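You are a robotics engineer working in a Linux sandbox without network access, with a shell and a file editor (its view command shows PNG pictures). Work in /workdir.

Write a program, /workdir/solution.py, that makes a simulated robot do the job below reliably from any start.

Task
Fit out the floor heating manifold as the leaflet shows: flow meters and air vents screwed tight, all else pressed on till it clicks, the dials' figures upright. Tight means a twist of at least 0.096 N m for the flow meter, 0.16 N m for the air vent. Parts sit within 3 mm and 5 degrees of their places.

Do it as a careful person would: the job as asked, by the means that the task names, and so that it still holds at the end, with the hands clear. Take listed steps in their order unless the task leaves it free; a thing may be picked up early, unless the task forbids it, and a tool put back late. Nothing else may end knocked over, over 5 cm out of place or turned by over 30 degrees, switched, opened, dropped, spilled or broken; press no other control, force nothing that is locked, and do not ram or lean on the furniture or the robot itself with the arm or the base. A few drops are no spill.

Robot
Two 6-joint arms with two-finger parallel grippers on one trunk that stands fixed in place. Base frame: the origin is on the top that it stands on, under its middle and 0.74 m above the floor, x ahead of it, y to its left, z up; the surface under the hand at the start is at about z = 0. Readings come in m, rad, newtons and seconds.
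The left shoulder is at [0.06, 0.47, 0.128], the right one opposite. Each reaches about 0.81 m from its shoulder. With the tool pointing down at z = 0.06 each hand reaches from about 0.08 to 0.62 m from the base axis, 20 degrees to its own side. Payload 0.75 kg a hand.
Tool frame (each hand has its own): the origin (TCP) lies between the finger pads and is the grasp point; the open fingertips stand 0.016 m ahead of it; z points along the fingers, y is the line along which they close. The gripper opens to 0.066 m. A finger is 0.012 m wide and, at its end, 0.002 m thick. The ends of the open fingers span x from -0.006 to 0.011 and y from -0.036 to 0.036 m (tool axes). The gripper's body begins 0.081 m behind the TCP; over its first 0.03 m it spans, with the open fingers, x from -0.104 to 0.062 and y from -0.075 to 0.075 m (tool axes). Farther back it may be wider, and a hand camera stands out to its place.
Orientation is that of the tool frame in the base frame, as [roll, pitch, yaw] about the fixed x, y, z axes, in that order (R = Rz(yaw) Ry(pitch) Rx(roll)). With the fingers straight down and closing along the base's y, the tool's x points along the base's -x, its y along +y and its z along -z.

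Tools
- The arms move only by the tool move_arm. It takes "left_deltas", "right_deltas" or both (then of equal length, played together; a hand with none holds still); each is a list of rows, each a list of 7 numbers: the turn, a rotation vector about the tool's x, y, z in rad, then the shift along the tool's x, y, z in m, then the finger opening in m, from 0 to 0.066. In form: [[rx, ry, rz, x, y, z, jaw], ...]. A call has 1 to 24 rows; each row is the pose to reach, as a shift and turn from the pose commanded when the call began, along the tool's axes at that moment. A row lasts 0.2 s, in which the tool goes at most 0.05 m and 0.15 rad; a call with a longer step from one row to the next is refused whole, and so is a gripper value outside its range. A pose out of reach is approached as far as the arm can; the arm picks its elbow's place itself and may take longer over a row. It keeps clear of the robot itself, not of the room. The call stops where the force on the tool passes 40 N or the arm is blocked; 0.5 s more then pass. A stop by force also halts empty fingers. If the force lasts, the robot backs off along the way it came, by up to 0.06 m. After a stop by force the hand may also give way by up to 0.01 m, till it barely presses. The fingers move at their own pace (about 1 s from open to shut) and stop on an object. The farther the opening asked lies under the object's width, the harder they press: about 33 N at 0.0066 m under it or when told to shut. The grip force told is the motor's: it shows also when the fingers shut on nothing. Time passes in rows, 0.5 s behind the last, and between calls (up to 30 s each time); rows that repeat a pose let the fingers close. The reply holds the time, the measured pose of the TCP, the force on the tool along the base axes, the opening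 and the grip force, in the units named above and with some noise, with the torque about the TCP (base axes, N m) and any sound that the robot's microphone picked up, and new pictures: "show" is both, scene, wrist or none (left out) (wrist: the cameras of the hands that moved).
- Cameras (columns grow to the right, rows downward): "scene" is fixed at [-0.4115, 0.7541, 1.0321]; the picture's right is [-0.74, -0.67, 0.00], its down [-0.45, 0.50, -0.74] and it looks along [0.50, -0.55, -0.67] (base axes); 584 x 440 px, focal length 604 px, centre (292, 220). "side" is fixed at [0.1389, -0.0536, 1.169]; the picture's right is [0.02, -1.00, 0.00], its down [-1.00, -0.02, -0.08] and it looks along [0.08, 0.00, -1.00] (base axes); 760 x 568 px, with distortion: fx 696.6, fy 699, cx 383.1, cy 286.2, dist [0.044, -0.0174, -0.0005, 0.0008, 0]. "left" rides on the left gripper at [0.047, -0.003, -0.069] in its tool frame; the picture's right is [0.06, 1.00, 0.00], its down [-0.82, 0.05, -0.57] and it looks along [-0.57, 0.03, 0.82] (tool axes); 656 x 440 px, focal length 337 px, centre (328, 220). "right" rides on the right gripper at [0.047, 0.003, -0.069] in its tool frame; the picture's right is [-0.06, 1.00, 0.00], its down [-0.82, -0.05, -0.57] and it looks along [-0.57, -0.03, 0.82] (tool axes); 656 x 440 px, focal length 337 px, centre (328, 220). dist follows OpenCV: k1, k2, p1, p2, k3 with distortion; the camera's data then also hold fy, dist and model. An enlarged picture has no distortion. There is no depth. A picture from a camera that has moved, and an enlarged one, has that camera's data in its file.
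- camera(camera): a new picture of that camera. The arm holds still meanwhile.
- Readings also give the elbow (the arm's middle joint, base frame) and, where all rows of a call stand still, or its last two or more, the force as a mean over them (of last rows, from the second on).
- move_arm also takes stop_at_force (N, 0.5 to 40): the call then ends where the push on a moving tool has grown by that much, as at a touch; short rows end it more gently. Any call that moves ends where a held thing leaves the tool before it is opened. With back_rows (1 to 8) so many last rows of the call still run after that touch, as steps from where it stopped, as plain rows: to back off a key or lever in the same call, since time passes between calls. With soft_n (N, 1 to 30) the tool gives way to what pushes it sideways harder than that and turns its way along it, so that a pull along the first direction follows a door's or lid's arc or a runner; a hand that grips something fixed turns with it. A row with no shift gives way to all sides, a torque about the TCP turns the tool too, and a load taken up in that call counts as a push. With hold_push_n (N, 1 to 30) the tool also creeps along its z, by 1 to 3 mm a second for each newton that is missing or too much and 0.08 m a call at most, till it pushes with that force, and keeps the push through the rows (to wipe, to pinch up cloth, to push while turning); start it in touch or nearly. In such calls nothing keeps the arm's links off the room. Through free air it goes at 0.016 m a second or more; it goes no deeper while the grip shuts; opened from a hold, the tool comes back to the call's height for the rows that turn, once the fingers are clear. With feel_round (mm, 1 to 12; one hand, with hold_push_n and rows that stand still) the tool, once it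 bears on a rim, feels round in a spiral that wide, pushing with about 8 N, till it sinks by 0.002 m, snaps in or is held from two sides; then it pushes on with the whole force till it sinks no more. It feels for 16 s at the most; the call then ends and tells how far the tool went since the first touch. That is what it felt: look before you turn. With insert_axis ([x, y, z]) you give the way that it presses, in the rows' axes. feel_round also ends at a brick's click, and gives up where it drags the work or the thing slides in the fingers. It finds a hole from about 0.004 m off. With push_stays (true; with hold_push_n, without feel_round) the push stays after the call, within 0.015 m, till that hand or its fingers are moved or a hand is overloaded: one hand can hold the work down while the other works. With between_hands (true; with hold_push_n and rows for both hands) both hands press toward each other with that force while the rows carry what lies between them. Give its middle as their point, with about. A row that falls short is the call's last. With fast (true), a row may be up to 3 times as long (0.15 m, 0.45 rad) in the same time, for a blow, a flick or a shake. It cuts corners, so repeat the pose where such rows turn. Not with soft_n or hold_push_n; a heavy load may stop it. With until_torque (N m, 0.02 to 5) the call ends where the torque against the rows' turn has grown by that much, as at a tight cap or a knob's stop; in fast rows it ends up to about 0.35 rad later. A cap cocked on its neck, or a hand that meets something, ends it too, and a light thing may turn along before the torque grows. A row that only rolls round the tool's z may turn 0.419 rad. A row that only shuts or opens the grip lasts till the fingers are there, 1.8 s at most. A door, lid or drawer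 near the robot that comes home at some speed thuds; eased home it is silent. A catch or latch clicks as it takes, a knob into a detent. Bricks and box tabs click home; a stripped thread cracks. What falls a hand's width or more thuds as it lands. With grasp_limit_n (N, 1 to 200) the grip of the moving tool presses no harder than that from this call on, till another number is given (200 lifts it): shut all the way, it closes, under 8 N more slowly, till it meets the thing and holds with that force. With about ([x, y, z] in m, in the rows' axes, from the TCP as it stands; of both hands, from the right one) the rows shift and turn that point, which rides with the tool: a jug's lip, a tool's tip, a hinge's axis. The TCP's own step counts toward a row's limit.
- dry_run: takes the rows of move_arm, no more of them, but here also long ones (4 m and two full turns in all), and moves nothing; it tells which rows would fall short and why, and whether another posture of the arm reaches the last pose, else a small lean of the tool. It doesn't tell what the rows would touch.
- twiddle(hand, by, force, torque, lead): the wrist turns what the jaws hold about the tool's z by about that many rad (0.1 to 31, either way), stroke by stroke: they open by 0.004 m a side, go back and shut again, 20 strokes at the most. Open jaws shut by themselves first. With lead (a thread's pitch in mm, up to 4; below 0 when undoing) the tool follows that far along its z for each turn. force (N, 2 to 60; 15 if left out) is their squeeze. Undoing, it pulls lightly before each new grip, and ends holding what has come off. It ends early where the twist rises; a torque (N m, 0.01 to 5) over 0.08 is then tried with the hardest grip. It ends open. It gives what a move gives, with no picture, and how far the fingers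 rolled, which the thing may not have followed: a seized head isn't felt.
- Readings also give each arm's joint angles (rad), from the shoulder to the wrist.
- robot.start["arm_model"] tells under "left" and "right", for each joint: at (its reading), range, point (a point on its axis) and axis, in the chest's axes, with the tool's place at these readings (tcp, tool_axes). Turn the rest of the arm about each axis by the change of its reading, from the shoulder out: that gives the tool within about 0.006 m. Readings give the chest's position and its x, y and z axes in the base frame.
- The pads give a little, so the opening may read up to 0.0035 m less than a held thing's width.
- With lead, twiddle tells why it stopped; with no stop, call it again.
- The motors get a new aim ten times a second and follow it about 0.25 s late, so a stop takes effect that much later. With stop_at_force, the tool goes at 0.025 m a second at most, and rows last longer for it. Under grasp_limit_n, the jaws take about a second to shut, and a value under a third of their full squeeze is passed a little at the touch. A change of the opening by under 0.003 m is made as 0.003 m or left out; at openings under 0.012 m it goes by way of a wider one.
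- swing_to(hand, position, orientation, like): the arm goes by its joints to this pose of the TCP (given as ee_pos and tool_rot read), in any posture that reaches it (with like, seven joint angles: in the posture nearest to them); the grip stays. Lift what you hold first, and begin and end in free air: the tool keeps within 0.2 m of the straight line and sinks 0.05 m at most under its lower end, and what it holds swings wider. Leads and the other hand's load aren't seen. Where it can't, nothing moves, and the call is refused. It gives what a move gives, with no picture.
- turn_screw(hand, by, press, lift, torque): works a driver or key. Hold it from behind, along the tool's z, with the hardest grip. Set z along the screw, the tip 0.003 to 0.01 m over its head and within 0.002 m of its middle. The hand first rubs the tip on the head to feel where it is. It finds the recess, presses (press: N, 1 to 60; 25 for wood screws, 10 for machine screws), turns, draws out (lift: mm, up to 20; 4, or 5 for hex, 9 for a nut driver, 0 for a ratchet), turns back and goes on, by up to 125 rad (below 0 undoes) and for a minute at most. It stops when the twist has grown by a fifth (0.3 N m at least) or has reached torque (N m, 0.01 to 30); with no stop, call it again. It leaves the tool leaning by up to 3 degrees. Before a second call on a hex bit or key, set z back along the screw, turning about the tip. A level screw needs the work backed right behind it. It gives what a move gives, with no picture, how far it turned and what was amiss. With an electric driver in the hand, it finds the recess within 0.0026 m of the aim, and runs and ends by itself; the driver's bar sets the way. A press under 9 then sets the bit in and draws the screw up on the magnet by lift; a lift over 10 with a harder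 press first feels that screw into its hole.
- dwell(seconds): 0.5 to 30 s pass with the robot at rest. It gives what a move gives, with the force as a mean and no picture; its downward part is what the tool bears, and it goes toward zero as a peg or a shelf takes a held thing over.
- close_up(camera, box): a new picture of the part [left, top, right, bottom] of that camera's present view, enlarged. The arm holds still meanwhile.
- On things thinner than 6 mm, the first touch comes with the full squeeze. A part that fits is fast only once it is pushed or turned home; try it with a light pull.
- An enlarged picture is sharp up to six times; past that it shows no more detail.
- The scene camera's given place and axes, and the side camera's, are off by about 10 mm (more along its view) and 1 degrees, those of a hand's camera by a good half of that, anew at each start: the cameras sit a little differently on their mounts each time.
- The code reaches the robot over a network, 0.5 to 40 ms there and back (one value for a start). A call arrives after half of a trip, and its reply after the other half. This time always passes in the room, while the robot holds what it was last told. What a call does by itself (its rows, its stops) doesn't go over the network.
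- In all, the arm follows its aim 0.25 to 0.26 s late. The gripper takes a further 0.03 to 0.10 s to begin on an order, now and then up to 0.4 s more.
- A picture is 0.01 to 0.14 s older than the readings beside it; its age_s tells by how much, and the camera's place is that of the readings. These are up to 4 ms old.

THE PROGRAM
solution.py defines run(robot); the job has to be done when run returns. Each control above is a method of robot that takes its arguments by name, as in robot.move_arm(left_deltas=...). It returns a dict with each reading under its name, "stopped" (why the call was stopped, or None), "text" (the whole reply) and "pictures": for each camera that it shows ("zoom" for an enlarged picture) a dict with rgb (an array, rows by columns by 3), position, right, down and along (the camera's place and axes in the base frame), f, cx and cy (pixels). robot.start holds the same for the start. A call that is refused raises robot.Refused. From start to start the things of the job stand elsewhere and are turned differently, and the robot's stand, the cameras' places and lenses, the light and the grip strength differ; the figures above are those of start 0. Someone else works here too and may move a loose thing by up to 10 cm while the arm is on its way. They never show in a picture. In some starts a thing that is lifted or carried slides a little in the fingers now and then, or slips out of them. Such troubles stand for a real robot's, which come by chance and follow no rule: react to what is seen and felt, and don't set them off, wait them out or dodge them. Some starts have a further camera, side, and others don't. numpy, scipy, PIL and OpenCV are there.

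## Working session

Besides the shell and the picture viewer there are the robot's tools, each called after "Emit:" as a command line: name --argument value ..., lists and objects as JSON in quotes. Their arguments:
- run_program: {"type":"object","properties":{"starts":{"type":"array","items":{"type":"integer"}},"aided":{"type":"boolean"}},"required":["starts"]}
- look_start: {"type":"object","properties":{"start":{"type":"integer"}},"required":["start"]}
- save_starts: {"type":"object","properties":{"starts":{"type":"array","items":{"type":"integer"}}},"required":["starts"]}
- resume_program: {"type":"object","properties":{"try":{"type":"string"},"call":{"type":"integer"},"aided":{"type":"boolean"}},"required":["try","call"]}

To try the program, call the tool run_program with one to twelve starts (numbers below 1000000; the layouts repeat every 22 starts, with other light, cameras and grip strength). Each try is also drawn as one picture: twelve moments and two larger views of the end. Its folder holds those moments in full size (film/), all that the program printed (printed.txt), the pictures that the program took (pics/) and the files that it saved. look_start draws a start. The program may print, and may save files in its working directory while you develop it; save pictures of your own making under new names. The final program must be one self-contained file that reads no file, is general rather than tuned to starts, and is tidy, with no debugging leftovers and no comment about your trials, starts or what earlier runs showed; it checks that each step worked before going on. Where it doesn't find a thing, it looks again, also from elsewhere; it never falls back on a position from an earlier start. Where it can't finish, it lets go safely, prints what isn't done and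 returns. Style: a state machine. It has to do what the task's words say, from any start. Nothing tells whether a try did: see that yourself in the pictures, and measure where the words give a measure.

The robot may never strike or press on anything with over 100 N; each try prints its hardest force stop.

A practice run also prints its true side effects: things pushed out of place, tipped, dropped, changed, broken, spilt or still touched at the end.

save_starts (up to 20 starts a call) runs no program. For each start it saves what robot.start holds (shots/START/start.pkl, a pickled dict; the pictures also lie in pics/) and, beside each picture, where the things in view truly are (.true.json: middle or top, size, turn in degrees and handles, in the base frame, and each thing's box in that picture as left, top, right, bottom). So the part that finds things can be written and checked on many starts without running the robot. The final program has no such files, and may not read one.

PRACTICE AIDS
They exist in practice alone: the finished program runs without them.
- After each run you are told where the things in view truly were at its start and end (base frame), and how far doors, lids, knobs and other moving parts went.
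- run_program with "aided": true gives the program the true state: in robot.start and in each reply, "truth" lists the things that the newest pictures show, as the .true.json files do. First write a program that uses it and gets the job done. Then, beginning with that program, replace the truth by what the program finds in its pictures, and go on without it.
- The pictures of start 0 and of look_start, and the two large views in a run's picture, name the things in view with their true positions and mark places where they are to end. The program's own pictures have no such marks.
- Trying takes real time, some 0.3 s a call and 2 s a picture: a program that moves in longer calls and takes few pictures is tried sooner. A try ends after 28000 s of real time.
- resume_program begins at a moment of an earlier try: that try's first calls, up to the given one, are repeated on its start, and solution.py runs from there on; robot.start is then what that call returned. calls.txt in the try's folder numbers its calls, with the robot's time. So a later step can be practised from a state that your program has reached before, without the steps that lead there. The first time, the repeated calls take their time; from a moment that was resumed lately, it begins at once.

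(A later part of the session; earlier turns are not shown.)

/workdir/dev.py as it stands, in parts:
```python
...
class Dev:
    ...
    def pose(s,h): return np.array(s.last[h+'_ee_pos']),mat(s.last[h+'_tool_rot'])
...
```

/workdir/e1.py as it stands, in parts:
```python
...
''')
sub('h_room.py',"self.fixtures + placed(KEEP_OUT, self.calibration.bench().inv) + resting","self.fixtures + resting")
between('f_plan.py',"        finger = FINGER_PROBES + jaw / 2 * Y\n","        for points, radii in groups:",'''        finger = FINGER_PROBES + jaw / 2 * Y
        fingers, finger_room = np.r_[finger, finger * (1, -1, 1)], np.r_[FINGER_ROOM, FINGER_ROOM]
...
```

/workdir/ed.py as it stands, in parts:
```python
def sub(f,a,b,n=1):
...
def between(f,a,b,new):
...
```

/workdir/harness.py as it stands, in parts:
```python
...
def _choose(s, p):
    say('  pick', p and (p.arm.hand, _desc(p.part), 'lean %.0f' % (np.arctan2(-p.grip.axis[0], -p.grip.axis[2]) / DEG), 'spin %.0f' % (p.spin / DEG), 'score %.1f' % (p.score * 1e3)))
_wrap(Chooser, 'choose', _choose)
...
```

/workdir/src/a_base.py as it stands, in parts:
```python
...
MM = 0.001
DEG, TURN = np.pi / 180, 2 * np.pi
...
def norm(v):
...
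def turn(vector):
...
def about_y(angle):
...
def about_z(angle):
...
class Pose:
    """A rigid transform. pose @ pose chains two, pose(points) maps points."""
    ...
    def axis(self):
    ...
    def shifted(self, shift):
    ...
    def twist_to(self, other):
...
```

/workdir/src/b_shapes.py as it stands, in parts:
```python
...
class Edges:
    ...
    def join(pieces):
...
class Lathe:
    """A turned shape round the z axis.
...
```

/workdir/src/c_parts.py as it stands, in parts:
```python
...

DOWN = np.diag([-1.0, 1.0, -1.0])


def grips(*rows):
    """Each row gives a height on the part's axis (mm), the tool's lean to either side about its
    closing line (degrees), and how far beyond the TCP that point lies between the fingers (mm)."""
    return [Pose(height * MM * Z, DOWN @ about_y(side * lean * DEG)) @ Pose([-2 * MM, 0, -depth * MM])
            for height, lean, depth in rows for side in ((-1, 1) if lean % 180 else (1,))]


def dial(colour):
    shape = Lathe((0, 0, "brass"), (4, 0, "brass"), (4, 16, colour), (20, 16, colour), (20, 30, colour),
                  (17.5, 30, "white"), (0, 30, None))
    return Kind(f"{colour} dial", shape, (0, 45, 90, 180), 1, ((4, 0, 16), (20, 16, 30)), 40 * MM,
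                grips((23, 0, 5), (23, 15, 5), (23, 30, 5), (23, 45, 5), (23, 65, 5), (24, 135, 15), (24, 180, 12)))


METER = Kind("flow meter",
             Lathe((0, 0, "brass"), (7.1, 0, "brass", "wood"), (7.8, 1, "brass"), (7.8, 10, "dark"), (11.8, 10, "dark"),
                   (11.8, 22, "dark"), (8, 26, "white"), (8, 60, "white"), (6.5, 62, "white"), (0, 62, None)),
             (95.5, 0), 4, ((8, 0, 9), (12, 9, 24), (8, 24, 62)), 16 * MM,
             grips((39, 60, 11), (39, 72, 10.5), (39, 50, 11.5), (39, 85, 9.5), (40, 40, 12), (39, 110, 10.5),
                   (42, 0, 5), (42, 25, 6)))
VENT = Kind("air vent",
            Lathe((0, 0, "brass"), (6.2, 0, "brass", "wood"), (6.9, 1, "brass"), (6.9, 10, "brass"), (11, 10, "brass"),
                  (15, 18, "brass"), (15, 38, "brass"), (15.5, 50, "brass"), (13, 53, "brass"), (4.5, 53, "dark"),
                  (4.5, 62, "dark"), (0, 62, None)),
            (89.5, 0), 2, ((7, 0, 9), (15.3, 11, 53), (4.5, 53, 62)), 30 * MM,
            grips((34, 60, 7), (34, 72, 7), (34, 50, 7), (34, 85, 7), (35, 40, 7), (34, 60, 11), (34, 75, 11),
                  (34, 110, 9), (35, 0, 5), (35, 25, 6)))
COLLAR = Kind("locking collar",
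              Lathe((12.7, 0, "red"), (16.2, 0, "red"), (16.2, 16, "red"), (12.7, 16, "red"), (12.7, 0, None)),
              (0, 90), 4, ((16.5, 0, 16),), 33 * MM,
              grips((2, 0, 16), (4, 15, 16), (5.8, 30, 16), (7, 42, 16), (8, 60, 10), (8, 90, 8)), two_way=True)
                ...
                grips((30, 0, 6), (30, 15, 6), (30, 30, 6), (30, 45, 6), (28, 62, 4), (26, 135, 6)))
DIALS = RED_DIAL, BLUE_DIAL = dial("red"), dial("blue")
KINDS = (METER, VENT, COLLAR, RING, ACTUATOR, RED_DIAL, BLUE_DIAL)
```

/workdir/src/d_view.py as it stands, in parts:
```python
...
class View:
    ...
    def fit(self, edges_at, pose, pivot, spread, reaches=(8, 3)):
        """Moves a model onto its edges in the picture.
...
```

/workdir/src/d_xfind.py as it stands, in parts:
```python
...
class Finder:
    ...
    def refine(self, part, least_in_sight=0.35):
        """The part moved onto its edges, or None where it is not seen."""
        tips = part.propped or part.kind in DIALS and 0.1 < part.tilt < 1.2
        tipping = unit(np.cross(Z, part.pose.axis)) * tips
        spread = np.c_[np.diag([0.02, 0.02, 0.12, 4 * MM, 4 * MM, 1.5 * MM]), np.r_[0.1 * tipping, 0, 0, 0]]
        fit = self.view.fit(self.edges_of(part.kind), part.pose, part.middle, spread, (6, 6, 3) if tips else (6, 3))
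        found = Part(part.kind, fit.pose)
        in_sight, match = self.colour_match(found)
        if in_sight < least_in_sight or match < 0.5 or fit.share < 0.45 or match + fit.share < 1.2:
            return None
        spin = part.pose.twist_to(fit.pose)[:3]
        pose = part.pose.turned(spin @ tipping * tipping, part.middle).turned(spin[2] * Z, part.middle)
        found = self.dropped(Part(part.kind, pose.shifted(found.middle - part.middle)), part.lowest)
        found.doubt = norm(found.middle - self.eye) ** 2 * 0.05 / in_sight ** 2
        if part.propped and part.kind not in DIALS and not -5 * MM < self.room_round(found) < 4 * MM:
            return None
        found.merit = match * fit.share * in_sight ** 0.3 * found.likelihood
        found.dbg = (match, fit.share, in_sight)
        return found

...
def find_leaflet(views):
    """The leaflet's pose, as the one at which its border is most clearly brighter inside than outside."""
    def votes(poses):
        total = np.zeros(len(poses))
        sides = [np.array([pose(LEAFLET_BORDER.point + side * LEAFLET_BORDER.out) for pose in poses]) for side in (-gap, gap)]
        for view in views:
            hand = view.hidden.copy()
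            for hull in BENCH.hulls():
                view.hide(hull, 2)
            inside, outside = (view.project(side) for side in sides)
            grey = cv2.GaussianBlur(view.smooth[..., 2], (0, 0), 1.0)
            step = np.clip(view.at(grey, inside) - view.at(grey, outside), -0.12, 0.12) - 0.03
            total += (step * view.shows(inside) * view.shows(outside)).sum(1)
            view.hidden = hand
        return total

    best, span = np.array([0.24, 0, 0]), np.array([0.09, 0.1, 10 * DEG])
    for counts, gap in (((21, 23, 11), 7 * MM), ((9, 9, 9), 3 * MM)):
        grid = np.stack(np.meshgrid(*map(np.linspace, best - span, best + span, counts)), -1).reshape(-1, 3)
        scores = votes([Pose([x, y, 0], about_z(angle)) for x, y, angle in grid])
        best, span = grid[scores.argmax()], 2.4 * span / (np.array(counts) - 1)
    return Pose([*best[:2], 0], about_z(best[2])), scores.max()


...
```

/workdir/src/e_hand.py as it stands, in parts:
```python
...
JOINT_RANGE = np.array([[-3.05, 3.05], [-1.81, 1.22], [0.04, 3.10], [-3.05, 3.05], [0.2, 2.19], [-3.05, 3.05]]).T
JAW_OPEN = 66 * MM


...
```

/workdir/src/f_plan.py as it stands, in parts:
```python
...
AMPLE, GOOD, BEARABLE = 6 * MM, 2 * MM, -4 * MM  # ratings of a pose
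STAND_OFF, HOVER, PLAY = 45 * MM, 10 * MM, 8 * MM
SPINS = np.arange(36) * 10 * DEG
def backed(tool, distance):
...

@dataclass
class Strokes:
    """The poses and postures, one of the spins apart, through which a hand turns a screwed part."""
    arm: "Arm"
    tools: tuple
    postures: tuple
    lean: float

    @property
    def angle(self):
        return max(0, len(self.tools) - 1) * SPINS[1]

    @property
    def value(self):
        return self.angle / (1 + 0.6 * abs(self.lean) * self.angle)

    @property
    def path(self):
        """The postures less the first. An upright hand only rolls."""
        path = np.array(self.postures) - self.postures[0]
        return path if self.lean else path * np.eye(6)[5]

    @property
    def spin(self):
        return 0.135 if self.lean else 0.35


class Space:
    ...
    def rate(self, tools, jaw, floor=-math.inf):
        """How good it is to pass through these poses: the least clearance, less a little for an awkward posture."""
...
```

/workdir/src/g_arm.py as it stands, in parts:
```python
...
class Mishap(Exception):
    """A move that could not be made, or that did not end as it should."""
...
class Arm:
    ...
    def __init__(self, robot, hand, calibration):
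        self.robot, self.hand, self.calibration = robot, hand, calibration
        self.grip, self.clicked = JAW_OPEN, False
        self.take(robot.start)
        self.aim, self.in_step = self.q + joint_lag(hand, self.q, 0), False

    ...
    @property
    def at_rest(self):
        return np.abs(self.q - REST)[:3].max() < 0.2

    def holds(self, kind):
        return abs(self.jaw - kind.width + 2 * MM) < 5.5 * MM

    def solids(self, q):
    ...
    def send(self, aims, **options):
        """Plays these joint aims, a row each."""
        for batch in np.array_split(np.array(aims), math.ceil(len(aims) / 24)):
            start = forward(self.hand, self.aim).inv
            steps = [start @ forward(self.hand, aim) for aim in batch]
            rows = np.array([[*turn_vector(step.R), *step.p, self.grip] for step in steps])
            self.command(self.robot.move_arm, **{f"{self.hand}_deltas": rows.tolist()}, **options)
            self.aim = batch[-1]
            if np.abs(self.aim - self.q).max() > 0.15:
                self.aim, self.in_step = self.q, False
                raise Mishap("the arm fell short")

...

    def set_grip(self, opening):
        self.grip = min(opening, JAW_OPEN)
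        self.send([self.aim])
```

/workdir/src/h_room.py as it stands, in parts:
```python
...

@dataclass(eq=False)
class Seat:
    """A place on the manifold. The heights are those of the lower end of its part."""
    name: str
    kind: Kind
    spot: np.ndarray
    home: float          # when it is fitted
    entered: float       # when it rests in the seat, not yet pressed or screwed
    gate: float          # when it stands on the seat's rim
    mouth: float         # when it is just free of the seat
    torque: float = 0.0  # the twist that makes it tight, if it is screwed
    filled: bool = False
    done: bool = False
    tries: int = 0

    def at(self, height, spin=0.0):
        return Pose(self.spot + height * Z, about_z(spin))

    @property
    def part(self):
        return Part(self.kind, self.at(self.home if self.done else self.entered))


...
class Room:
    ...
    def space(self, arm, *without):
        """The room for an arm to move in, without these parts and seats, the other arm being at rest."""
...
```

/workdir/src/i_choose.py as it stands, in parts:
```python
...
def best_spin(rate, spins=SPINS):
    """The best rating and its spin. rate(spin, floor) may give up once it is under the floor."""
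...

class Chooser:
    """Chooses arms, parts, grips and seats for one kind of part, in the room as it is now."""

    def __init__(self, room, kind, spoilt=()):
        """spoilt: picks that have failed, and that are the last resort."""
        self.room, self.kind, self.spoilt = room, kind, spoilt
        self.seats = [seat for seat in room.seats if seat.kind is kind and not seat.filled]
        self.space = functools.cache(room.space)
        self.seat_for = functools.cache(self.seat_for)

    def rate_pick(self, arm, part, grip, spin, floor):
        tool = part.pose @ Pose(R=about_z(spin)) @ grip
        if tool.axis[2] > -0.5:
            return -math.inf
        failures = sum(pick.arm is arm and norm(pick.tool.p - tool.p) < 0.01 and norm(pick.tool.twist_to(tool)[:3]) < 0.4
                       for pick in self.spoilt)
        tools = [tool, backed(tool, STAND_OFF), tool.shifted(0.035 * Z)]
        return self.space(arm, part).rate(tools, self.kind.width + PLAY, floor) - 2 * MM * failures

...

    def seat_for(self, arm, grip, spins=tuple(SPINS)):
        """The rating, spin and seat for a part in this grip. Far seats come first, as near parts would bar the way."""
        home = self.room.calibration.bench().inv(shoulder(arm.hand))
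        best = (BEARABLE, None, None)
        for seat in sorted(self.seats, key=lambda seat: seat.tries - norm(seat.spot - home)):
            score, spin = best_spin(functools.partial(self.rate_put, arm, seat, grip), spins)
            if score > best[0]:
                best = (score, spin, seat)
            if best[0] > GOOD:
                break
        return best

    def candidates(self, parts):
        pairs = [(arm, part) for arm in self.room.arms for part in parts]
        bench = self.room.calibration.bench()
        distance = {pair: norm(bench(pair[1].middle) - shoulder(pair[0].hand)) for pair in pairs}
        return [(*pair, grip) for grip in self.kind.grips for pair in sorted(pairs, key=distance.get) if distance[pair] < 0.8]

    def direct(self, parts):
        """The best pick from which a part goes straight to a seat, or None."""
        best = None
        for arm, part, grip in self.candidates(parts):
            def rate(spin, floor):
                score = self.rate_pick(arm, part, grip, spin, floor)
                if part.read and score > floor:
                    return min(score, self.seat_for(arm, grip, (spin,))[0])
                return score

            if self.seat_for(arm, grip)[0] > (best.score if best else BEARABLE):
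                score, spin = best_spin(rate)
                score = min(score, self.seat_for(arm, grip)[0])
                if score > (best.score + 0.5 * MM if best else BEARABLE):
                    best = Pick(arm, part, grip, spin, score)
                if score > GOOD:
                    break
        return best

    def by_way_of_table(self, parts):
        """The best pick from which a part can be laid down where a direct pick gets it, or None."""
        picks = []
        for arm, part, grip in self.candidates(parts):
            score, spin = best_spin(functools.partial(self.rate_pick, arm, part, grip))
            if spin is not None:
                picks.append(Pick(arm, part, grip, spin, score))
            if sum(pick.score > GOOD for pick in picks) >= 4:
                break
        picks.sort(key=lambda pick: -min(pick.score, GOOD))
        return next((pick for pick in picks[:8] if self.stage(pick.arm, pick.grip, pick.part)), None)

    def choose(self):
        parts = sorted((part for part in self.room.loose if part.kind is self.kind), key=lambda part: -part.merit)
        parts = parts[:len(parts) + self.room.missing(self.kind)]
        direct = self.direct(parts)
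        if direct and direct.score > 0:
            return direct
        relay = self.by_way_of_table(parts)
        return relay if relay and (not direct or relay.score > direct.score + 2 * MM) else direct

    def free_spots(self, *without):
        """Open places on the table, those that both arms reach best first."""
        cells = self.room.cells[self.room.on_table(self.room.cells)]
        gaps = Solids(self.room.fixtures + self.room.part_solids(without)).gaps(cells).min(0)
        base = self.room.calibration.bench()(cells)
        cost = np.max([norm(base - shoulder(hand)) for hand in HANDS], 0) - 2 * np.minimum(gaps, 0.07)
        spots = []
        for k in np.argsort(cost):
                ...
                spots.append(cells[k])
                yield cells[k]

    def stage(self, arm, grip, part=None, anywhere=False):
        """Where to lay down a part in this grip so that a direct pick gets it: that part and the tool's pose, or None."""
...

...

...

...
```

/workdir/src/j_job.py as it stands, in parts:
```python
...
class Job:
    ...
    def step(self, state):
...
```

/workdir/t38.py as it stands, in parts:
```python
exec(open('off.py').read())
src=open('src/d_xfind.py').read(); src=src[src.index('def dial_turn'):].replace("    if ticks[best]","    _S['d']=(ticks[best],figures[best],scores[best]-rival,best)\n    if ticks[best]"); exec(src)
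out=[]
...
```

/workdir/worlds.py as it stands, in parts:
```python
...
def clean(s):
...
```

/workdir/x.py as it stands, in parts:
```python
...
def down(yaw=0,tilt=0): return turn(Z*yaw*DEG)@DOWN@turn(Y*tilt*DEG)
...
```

```bash
cd /workdir && cp -r src src_bak1 && cat > e2.py <<'E'
from ed import *
# ---- grips
between('c_parts.py','@dataclass(eq=False)\nclass Kind','    def at_rest','''DOWN = np.diag([-1.0, 1.0, -1.0])
JAW_OPEN, PLAY = 66 * MM, 8 * MM


@dataclass(eq=False)
class Grip:
    pose: Pose  # of the tool in the part's frame
    width: float

    @property
    def opening(self):
        return min(self.width + PLAY, JAW_OPEN)

    def tool(self, pose, spin):
        return pose @ Pose(R=about_z(spin)) @ self.pose


@dataclass(eq=False)
class Kind:
    name: str
    shape: Lathe
    rests: tuple   # the tilts of its axis at which it can lie on a top, in degrees
    count: int
    body: tuple    # cylinders that hold it: radius, bottom and top in mm
    grips: list    # the best first
    rough: list    # further grips, only to get it out of a tight place
    two_way: bool = False  # whether it is the same upside down

    @property
    def width(self):
        return self.grips[0].width

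''')
between('c_parts.py','DOWN = np.diag([-1.0, 1.0, -1.0])\n\n\ndef grips','DIALS = RED_DIAL','''def grips(width, *rows, cants=(0,), offsets=(0,)):
    """Each row gives a height on the part's axis (mm), the tool's lean to either side about its
    closing line (degrees), and how far beyond the TCP that point lies between the fingers (mm).
    A cant tilts the closing line itself (degrees), an offset shifts the tool along it (mm)."""
    return [Grip(Pose(height * MM * Z, DOWN @ turn(cant * DEG * X) @ about_y(side * lean * DEG))
                 @ Pose(np.array([-2, offset, -depth]) * MM), width * MM)
            for cant in cants for offset in offsets for height, lean, depth in rows
            for side in ((-1, 1) if lean % 180 else (1,))]


def rim_grips(width, top):
    """Shallow grips on the upper rim of a flat part."""
    return [grip for cant in (0, 10, -10, 20, -20) for lean in (0, 10, 22, 35, 48)
            for grip in grips(width, (top - 4.5 - width / 2 * math.sin(abs(cant) * DEG), lean, 16), cants=(cant,))]


END_TO_END = grips(62, (31, 0, 11), (31, 0, 13), cants=(90, -90))


def dial(colour):
    shape = Lathe((0, 0, "brass"), (4, 0, "brass"), (4, 16, colour), (20, 16, colour), (20, 30, colour),
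                  (17.5, 30, "white"), (0, 30, None))
    return Kind(f"{colour} dial", shape, (0, 45, 90, 180), 1, ((4, 0, 16), (20, 16, 30)),
                grips(40, (23, 0, 5), (23, 15, 5), (23, 30, 5), (23, 45, 5), (23, 65, 5), (24, 135, 15), (24, 180, 12)),
                rim_grips(40, 30))


METER = Kind("flow meter",
             Lathe((0, 0, "brass"), (7.1, 0, "brass", "wood"), (7.8, 1, "brass"), (7.8, 10, "dark"), (11.8, 10, "dark"),
                   (11.8, 22, "dark"), (8, 26, "white"), (8, 60, "white"), (6.5, 62, "white"), (0, 62, None)),
             (95.5, 0), 4, ((8, 0, 9), (12, 9, 24), (8, 24, 62)),
             grips(16, (39, 60, 11), (39, 72, 10.5), (39, 50, 11.5), (39, 85, 9.5), (40, 40, 12), (39, 110, 10.5),
                   (42, 0, 5), (42, 25, 6)),
             grips(16, *itertools.product((36, 52), (90, 70, 110, 50, 130), (12,)), offsets=(0, 2.5, -2.5)) + END_TO_END)
VENT = Kind("air vent",
            Lathe((0, 0, "brass"), (6.2, 0, "brass", "wood"), (6.9, 1, "brass"), (6.9, 10, "brass"), (11, 10, "brass"),
                  (15, 18, "brass"), (15, 38, "brass"), (15.5, 50, "brass"), (13, 53, "brass"), (4.5, 53, "dark"),
                  (4.5, 62, "dark"), (0, 62, None)),
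            (89.5, 0), 2, ((7, 0, 9), (15.3, 11, 53), (4.5, 53, 62)),
            grips(30, (34, 60, 7), (34, 72, 7), (34, 50, 7), (34, 85, 7), (35, 40, 7), (34, 60, 11), (34, 75, 11),
                  (34, 110, 9), (35, 0, 5), (35, 25, 6)),
            grips(14, (1.5, 100, 11), (2, 115, 11), (2, 130, 11)) + END_TO_END)
COLLAR = Kind("locking collar",
              Lathe((12.7, 0, "red"), (16.2, 0, "red"), (16.2, 16, "red"), (12.7, 16, "red"), (12.7, 0, None)),
              (0, 90), 4, ((16.5, 0, 16),),
              grips(33, (2, 0, 16), (4, 15, 16), (5.8, 30, 16), (7, 42, 16), (8, 60, 10), (8, 90, 8)),
              rim_grips(33, 16), two_way=True)
RING = Kind("adapter ring",
            Lathe((15.4, 0, "dark"), (17.9, 0, "dark"), (17.9, 12, "dark"), (15.4, 12, "dark"), (15.4, 0, None)),
            (0, 90), 4, ((18, 0, 12),),
            grips(36, (1.5, 0, 16), (3.5, 15, 16), (5.3, 30, 16), (6, 50, 11), (6, 90, 8)),
            rim_grips(36, 12), two_way=True)
ACTUATOR = Kind("valve actuator",
                Lathe((0, 9, "white"), (18, 9, "white"), (18, 0, "white"), (22.1, 0, "white"), (22.1, 11, "dark"),
                      (22.1, 13, "white"), (22.1, 42, "white"), (17, 48, "white"), (10, 48, "blue"), (10, 50.5, "blue"),
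                      (9, 51.5, "blue"), (0, 51.5, None)),
                (0, 90, 180), 4, ((22, 0, 46), (12, 46, 52)),
                grips(44, (30, 0, 6), (30, 15, 6), (30, 30, 6), (30, 45, 6), (28, 62, 4), (26, 135, 6)),
                rim_grips(44, 40) + grips(44, *itertools.product((22,), (90, 70, 110, 160), (11,))))
''')
sub('e_hand.py','JAW_OPEN = 66 * MM\n','')
sub('f_plan.py','STAND_OFF, HOVER, PLAY = 45 * MM, 10 * MM, 8 * MM','STAND_OFF, HOVER = 45 * MM, 10 * MM')
# ---- arm
sub('g_arm.py','self.grip, self.clicked = JAW_OPEN, False','self.grip, self.width, self.clicked = JAW_OPEN, 0, False')
sub('g_arm.py','''    def holds(self, kind):
        return abs(self.jaw - kind.width + 2 * MM) < 5.5 * MM
''','''    @property
    def holding(self):
        return self.grip == 0 and abs(self.jaw - self.width + 2 * MM) < 5.5 * MM
''')
sub('g_arm.py','*step.p, self.grip]','*step.p, min(self.grip, JAW_OPEN)]')
between('g_arm.py','    def set_grip',None,'''    def set_grip(self, opening):
        self.grip = opening
        self.send([self.aim])

    def pinch(self, width):
        """Shuts the fingers on something this wide."""
        self.width = width
        self.set_grip(0)
        self.check_hold()

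    def check_hold(self):
        if not self.holding:
            raise Mishap("the part is not in the grip")
''')
sub('d_xfind.py','        found.dbg = (match, fit.share, in_sight)\n','')
sub('d_xfind.py','about_z(best[2])), scores.max()','about_z(best[2]))')
sub('h_room.py','    tries: int = 0\n','    tries: int = 0\n    turned: float = 0.0\n')
# ---- chooser
between('i_choose.py','@dataclass\nclass Pick','class Chooser','''@dataclass
class Pick:
    arm: Arm
    part: Part
    grip: Grip
    spin: float
    score: float
    relay: bool = False  # whether the part is to be laid down and taken anew

    @property
    def tool(self):
        return self.grip.tool(self.part.pose, self.spin)


''')
between('i_choose.py','    def rate_pick','    def seat_for','''    def rate_visit(self, arm, part, tool, grip, floor):
        """How good this pose of the tool is for taking a loose part or laying it down."""
        if tool.axis[2] > -0.45:
            return -math.inf
        return self.space(arm, part).rate([tool, backed(tool, STAND_OFF), tool.shifted(LIFT * Z)], grip.opening, floor)

    def rate_pick(self, arm, part, grip, spin, floor):
        tool = grip.tool(part.pose, spin)
        failures = sum(pick.arm is arm and norm(pick.tool.p - tool.p) < 0.01 and norm(pick.tool.twist_to(tool)[:3]) < 0.4
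                       for pick in self.spoilt)
        return self.rate_visit(arm, part, tool, grip, floor) - 1.5 * MM * failures

    def rate_put(self, arm, seat, grip, spin, floor):
        tools = [grip.tool(seat.at(height), spin) for height in (seat.home, seat.mouth + HOVER)]
        return self.space(arm).rate([*tools, backed(tools[0], STAND_OFF)], grip.opening, floor)

''')
sub('i_choose.py','def candidates(self, parts):','def candidates(self, parts, grips):')
sub('i_choose.py','for grip in self.kind.grips for pair','for grip in grips for pair')
sub('i_choose.py','in self.candidates(parts):\n            def rate','in self.candidates(parts, self.kind.grips):\n            def rate')
sub('i_choose.py','def by_way_of_table(self, parts):','def by_way_of_table(self, parts, grips):')
sub('i_choose.py','in self.candidates(parts):','in self.candidates(parts, grips):')
sub('i_choose.py','picks.append(Pick(arm, part, grip, spin, score))','picks.append(Pick(arm, part, grip, spin, score, relay=True))')
between('i_choose.py','        direct = self.direct(parts)\n','    def free_spots','''        best = self.direct(parts)
        for grips in (self.kind.grips, self.kind.rough):
            if not best or best.score < 0.5 * MM:
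                relay = self.by_way_of_table(parts, grips)
                best = relay if relay and (not best or relay.score > best.score + 1.5 * MM) else best
        return best

''')
between('i_choose.py','    def stage(',None,'''    def stagings(self, arm, grip, part=None):
        """Ways to lay down a part in this grip: as the part lying there and the tool's pose."""
        tilts = [tilt for tilt in self.kind.rests if tilt < 180]
        for spot in itertools.islice(self.free_spots(part), 30):
            for tilt, lift in itertools.product(tilts, (1 * MM, 6 * MM)):
                for bearing in np.arange(0, 360, 45 if tilt else 360) * DEG:
                    laid = self.kind.at_rest(spot, tilt, bearing)
                    tool_at = functools.partial(grip.tool, laid.pose.shifted(lift * Z))
                    score, spin = best_spin(lambda spin, floor: self.rate_visit(arm, part, tool_at(spin), grip, floor))
                    if score > 0:
                        yield laid, tool_at(spin)

    def stage(self, arm, grip, part=None):
        """The first of these from which a direct pick gets the part, or None."""
        for count, (laid, tool) in enumerate(itertools.islice(self.stagings(arm, grip, part), 24)):
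            onward = self.direct([laid])
            if onward and onward.score > (GOOD if count < 8 else 0):
                return laid, tool
        return None
''')
sub('f_plan.py','STAND_OFF, HOVER = 45 * MM, 10 * MM','STAND_OFF, LIFT, HOVER = 45 * MM, 35 * MM, 10 * MM')
E
python3 e2.py && sed -i 's/np.arctan2(-p.grip.axis\[0\], -p.grip.axis\[2\]) \/ DEG)/np.arctan2(-p.grip.pose.axis[0], -p.grip.pose.axis[2]) \/ DEG) + " w%.0f %s" % (p.grip.width * 1e3, "relay" if p.relay else "")/' harness.py && grep -n "def _choose" -A2 harness.py && cat > t57.py <<'E'
exec(open('worlds.py').read())
def lean(g): return np.arctan2(-g.pose.axis[0],-g.pose.axis[2])/DEG
for s in map(int,sys.argv[1:]):
    job=clean(s); room=job.room; t0=time.time(); out=[]
    if s==8: room.loose.append(METER.at_rest(np.array([.036,.2255,0]),95.5,0))
    for kind in dict.fromkeys(t.kind for t in room.seats):
        for seat in [t for t in room.seats if t.kind is kind]:
            if not any(p.kind is kind for p in room.loose): break
            t1=time.time(); C=Chooser(room,kind); p=C.choose()
            if not p: out.append('%s NONE %s'%(kind.name,[(q.middle*1e3).round() for q in room.loose if q.kind is kind])); room.loose=[q for q in room.loose if q.kind is not kind]; break
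            if p.score<GOOD or p.relay: out.append('%s %s: %.1f %s l%.0f w%.0f %s (%.0fs)'%(kind.name[-6:],(p.part.middle*1e3).round().astype(int),p.score*1e3,p.arm.hand[0],lean(p.grip),p.grip.width*1e3,'R' if p.relay else '',time.time()-t1))
            room.loose.remove(p.part); t=(not p.relay and C.seat_for(p.arm,p.grip)[2]) or next(t for t in room.seats if t.kind is kind and not t.filled); t.filled=t.done=True
        for t in room.seats:
            if t.kind is kind: t.filled=t.done=True
    print(s,'%.0fs'%(time.time()-t0),' | '.join(out),flush=True)
E
(python3 t57.py 0 1 2 3 4 5 6 7 8 9 10 > o1.txt 2>&1 & python3 t57.py 11 12 13 14 15 16 17 18 19 20 21 > o2.txt 2>&1; wait; cat o1.txt o2.txt)
```

```text
58:def _choose(s, p):
59-    say('  pick', p and (p.arm.hand, _desc(p.part), 'lean %.0f' % (np.arctan2(-p.grip.pose.axis[0], -p.grip.pose.axis[2]) / DEG) + " w%.0f %s" % (p.grip.width * 1e3, "relay" if p.relay else ""), 'spin %.0f' % (p.spin / DEG), 'score %.1f' % (p.score * 1e3)))
60-_wrap(Chooser, 'choose', _choose)
0 4s  meter [125 164  11]: 1.8 l l-85 w16  (1s) |  meter [-139   53   11]: 0.9 r l85 w16  (0s) |  meter [-62 208  11]: 3.6 l l-0 w62 R (2s) | r vent [ 32 213  15]: -1.2 l l-0 w62 R (1s)
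1 3s  meter [-156  123   11]: 1.6 l l-85 w16  (1s) |  meter [-176  374   11]: 5.9 l l85 w16 R (1s) |  meter [-99 219  11]: 2.8 l l-90 w16 R (1s) | r vent [131 405  15]: 6.0 l l-72 w30 R (0s)
2 3s  meter [145 -13  11]: 1.1 r l-85 w16  (1s) |  meter [-134   24   11]: 1.1 r l85 w16  (0s) |  meter [173 279  11]: 2.8 l l-0 w62 R (1s) | r vent [-131  295   21]: 1.2 r l60 w30  (0s) | r vent [227 344  15]: 4.1 l l-85 w30 R (0s) | d dial [-34 222  13]: 1.6 l l45 w40  (0s)
3 4s  meter [124  56  11]: 0.7 l l-72 w16  (1s) |  meter [-131   61   11]: 2.7 l l-110 w16 R (1s) |  meter [216 237  11]: 3.3 l l-110 w16 R (1s) |  meter [191 126  11]: 3.0 l l-110 w16 R (1s) | collar [ 145 -209    8]: 6.0 r l-0 w33 R (0s) | r vent [-102  370   15]: 5.2 l l-100 w14 R (0s)
4 6s  meter [135 112  11]: 2.8 l l-90 w16 R (1s) |  meter [-306  296   11]: 4.2 l l130 w16 R (1s) |  meter [ 69 208  11]: 3.3 l l-0 w62 R (1s) | collar [144   1   8]: 1.9 l l-15 w33  (0s) | collar [ 153 -116    8]: 5.7 r l-0 w33 R (0s) | r vent [-116  112   15]: 3.1 r l-100 w14 R (1s) | tuator [ 328 -306   26]: 3.3 r l-135 w44 R (0s)
5 3s  meter [-110  -35   20]: 0.6 r l-72 w16  (0s) |  meter [223 376  11]: 5.9 l l-110 w16 R (0s) | r vent [188 274  15]: 3.2 l l-72 w30 R (1s) | r vent [-125  357   15]: 5.7 l l-100 w14 R (1s) | e dial [ 44 220  13]: 1.0 l l45 w40  (0s)
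6 5s  meter [-85 212  11]: 2.5 l l-90 w16 R (1s) |  meter [136 -30  11]: 2.9 r l-110 w16 R (1s) | r vent [168 178  15]: 5.9 l l-110 w30 R (1s) | e dial [101 147  15]: 1.8 l l-48 w40 R (1s)
7 5s  meter [-137   33   11]: 2.8 r l-110 w16 R (1s) |  meter [176 204  11]: 5.4 l l-110 w16 R (1s) |  meter [-130  268   11]: 0.9 l l-110 w16 R (1s) | r vent [ -7 214  15]: 1.4 l l-0 w62 R (1s) | r vent [-71 214  17]: -2.5 l l-75 w30  (1s)
   (lost flow meter [ 36.1 227.8  10.3] 96 )
   (lost flow meter [-113.2    5.6   19.3] 65 )
8 3s  meter [-129  330   11]: 1.8 l l-110 w16 R (1s) |  meter [ 36 226  11]: -1.2 l l-0 w62 R (1s) | r vent [119 382  15]: 2.4 l l-110 w30 R (1s)
9 1s  meter [-133  106   11]: 5.6 r l-110 w16 R (0s) | r vent [  2 394  15]: 3.5 l l-60 w30 R (0s)
10 3s  meter [169  85  11]: 3.7 r l-130 w16 R (1s) | r vent [131 408  15]: 1.5 l l72 w30  (0s) | tuator [ 308 -379   26]: 3.3 r l-135 w44 R (1s) | e dial [119 159  15]: 4.9 l l-22 w40 R (1s)
11 2s  meter [-147  136   11]: 6.0 l l-110 w16 R (0s) | r vent [ 99 218  15]: 5.0 l l-0 w62 R (1s) | r vent [129 158  15]: 2.8 l l75 w30 R (0s)
12 5s  meter [127  67  11]: 2.7 l l-110 w16 R (1s) |  meter [ 54 209  11]: 2.4 l l-0 w62 R (1s) | collar [ 178 -220    8]: 5.9 r l-0 w33 R (0s) | r vent [139 180  15]: 5.5 l l-110 w30 R (1s)
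13 2s  meter [168 137  11]: 5.5 l l-85 w16 R (0s) | r vent [-174  356   15]: 4.4 l l85 w30 R (0s) | e dial [-22 206  15]: 1.4 l l-15 w40  (1s)
14 3s  meter [-118  -60   18]: 1.7 r l-85 w16  (1s) |  meter [-57 390  11]: 1.1 l l-72 w16  (0s) |  meter [-18 224  11]: 2.2 l l-0 w62 R (1s) | r vent [-141  305   15]: 3.6 l l-60 w30 R (0s)
15 3s  meter [-146  109   11]: 0.7 l l85 w16  (1s) |  meter [-144    3   11]: 5.6 r l-110 w16 R (1s) |  meter [110 187  11]: 0.2 l l-0 w62 R (1s) | r vent [166 414  15]: 5.4 l l-60 w30 R (0s)
16 3s  meter [111 188  11]: 2.6 l l-0 w62 R (2s) |  meter [118 -44  11]: 1.0 r l-130 w16 R (1s)
17 6s  meter [181 291  11]: 2.4 l l-110 w16 R (1s) |  meter [144 178  11]: 5.6 l l-110 w16 R (1s) |  meter [-115  377   11]: 3.6 l l-90 w16 R (2s) |  meter [-36 218  11]: -1.2 l l-90 w16 R (1s) | collar [ 157 -185    8]: 6.0 r l-0 w33 R (0s) | tuator [-124 -467   26]: 6.0 r l15 w44 R (0s)
18 5s  meter [-73 216  11]: 0.6 l l85 w16  (1s) |  meter [196  55  11]: 4.9 r l-110 w16 R (1s) |  meter [-177  150   11]: 2.2 r l90 w16 R (2s) | r vent [  7 391  15]: 4.0 l l-72 w30 R (1s)
19 3s r vent [-122  137   15]: 1.5 r l75 w30  (1s) | r vent [-26 213  15]: 1.6 l l-0 w62 R (1s) | e dial [117  94  15]: -1.8 r l23 w40 R (1s)
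20 3s  meter [183 165  11]: 2.5 l l90 w16 R (1s) |  meter [ 67 224  11]: -2.6 l l-0 w62 R (1s) | r vent [-18 397  15]: 3.4 l l-72 w30 R (0s)
21 4s  meter [-128  269   11]: 3.0 l l-130 w16 R (2s) |  meter [ 88 218  11]: -1.9 l l-0 w62 R (1s) | r vent [-10 219  15]: 1.9 l l-0 w62 R (1s)
```

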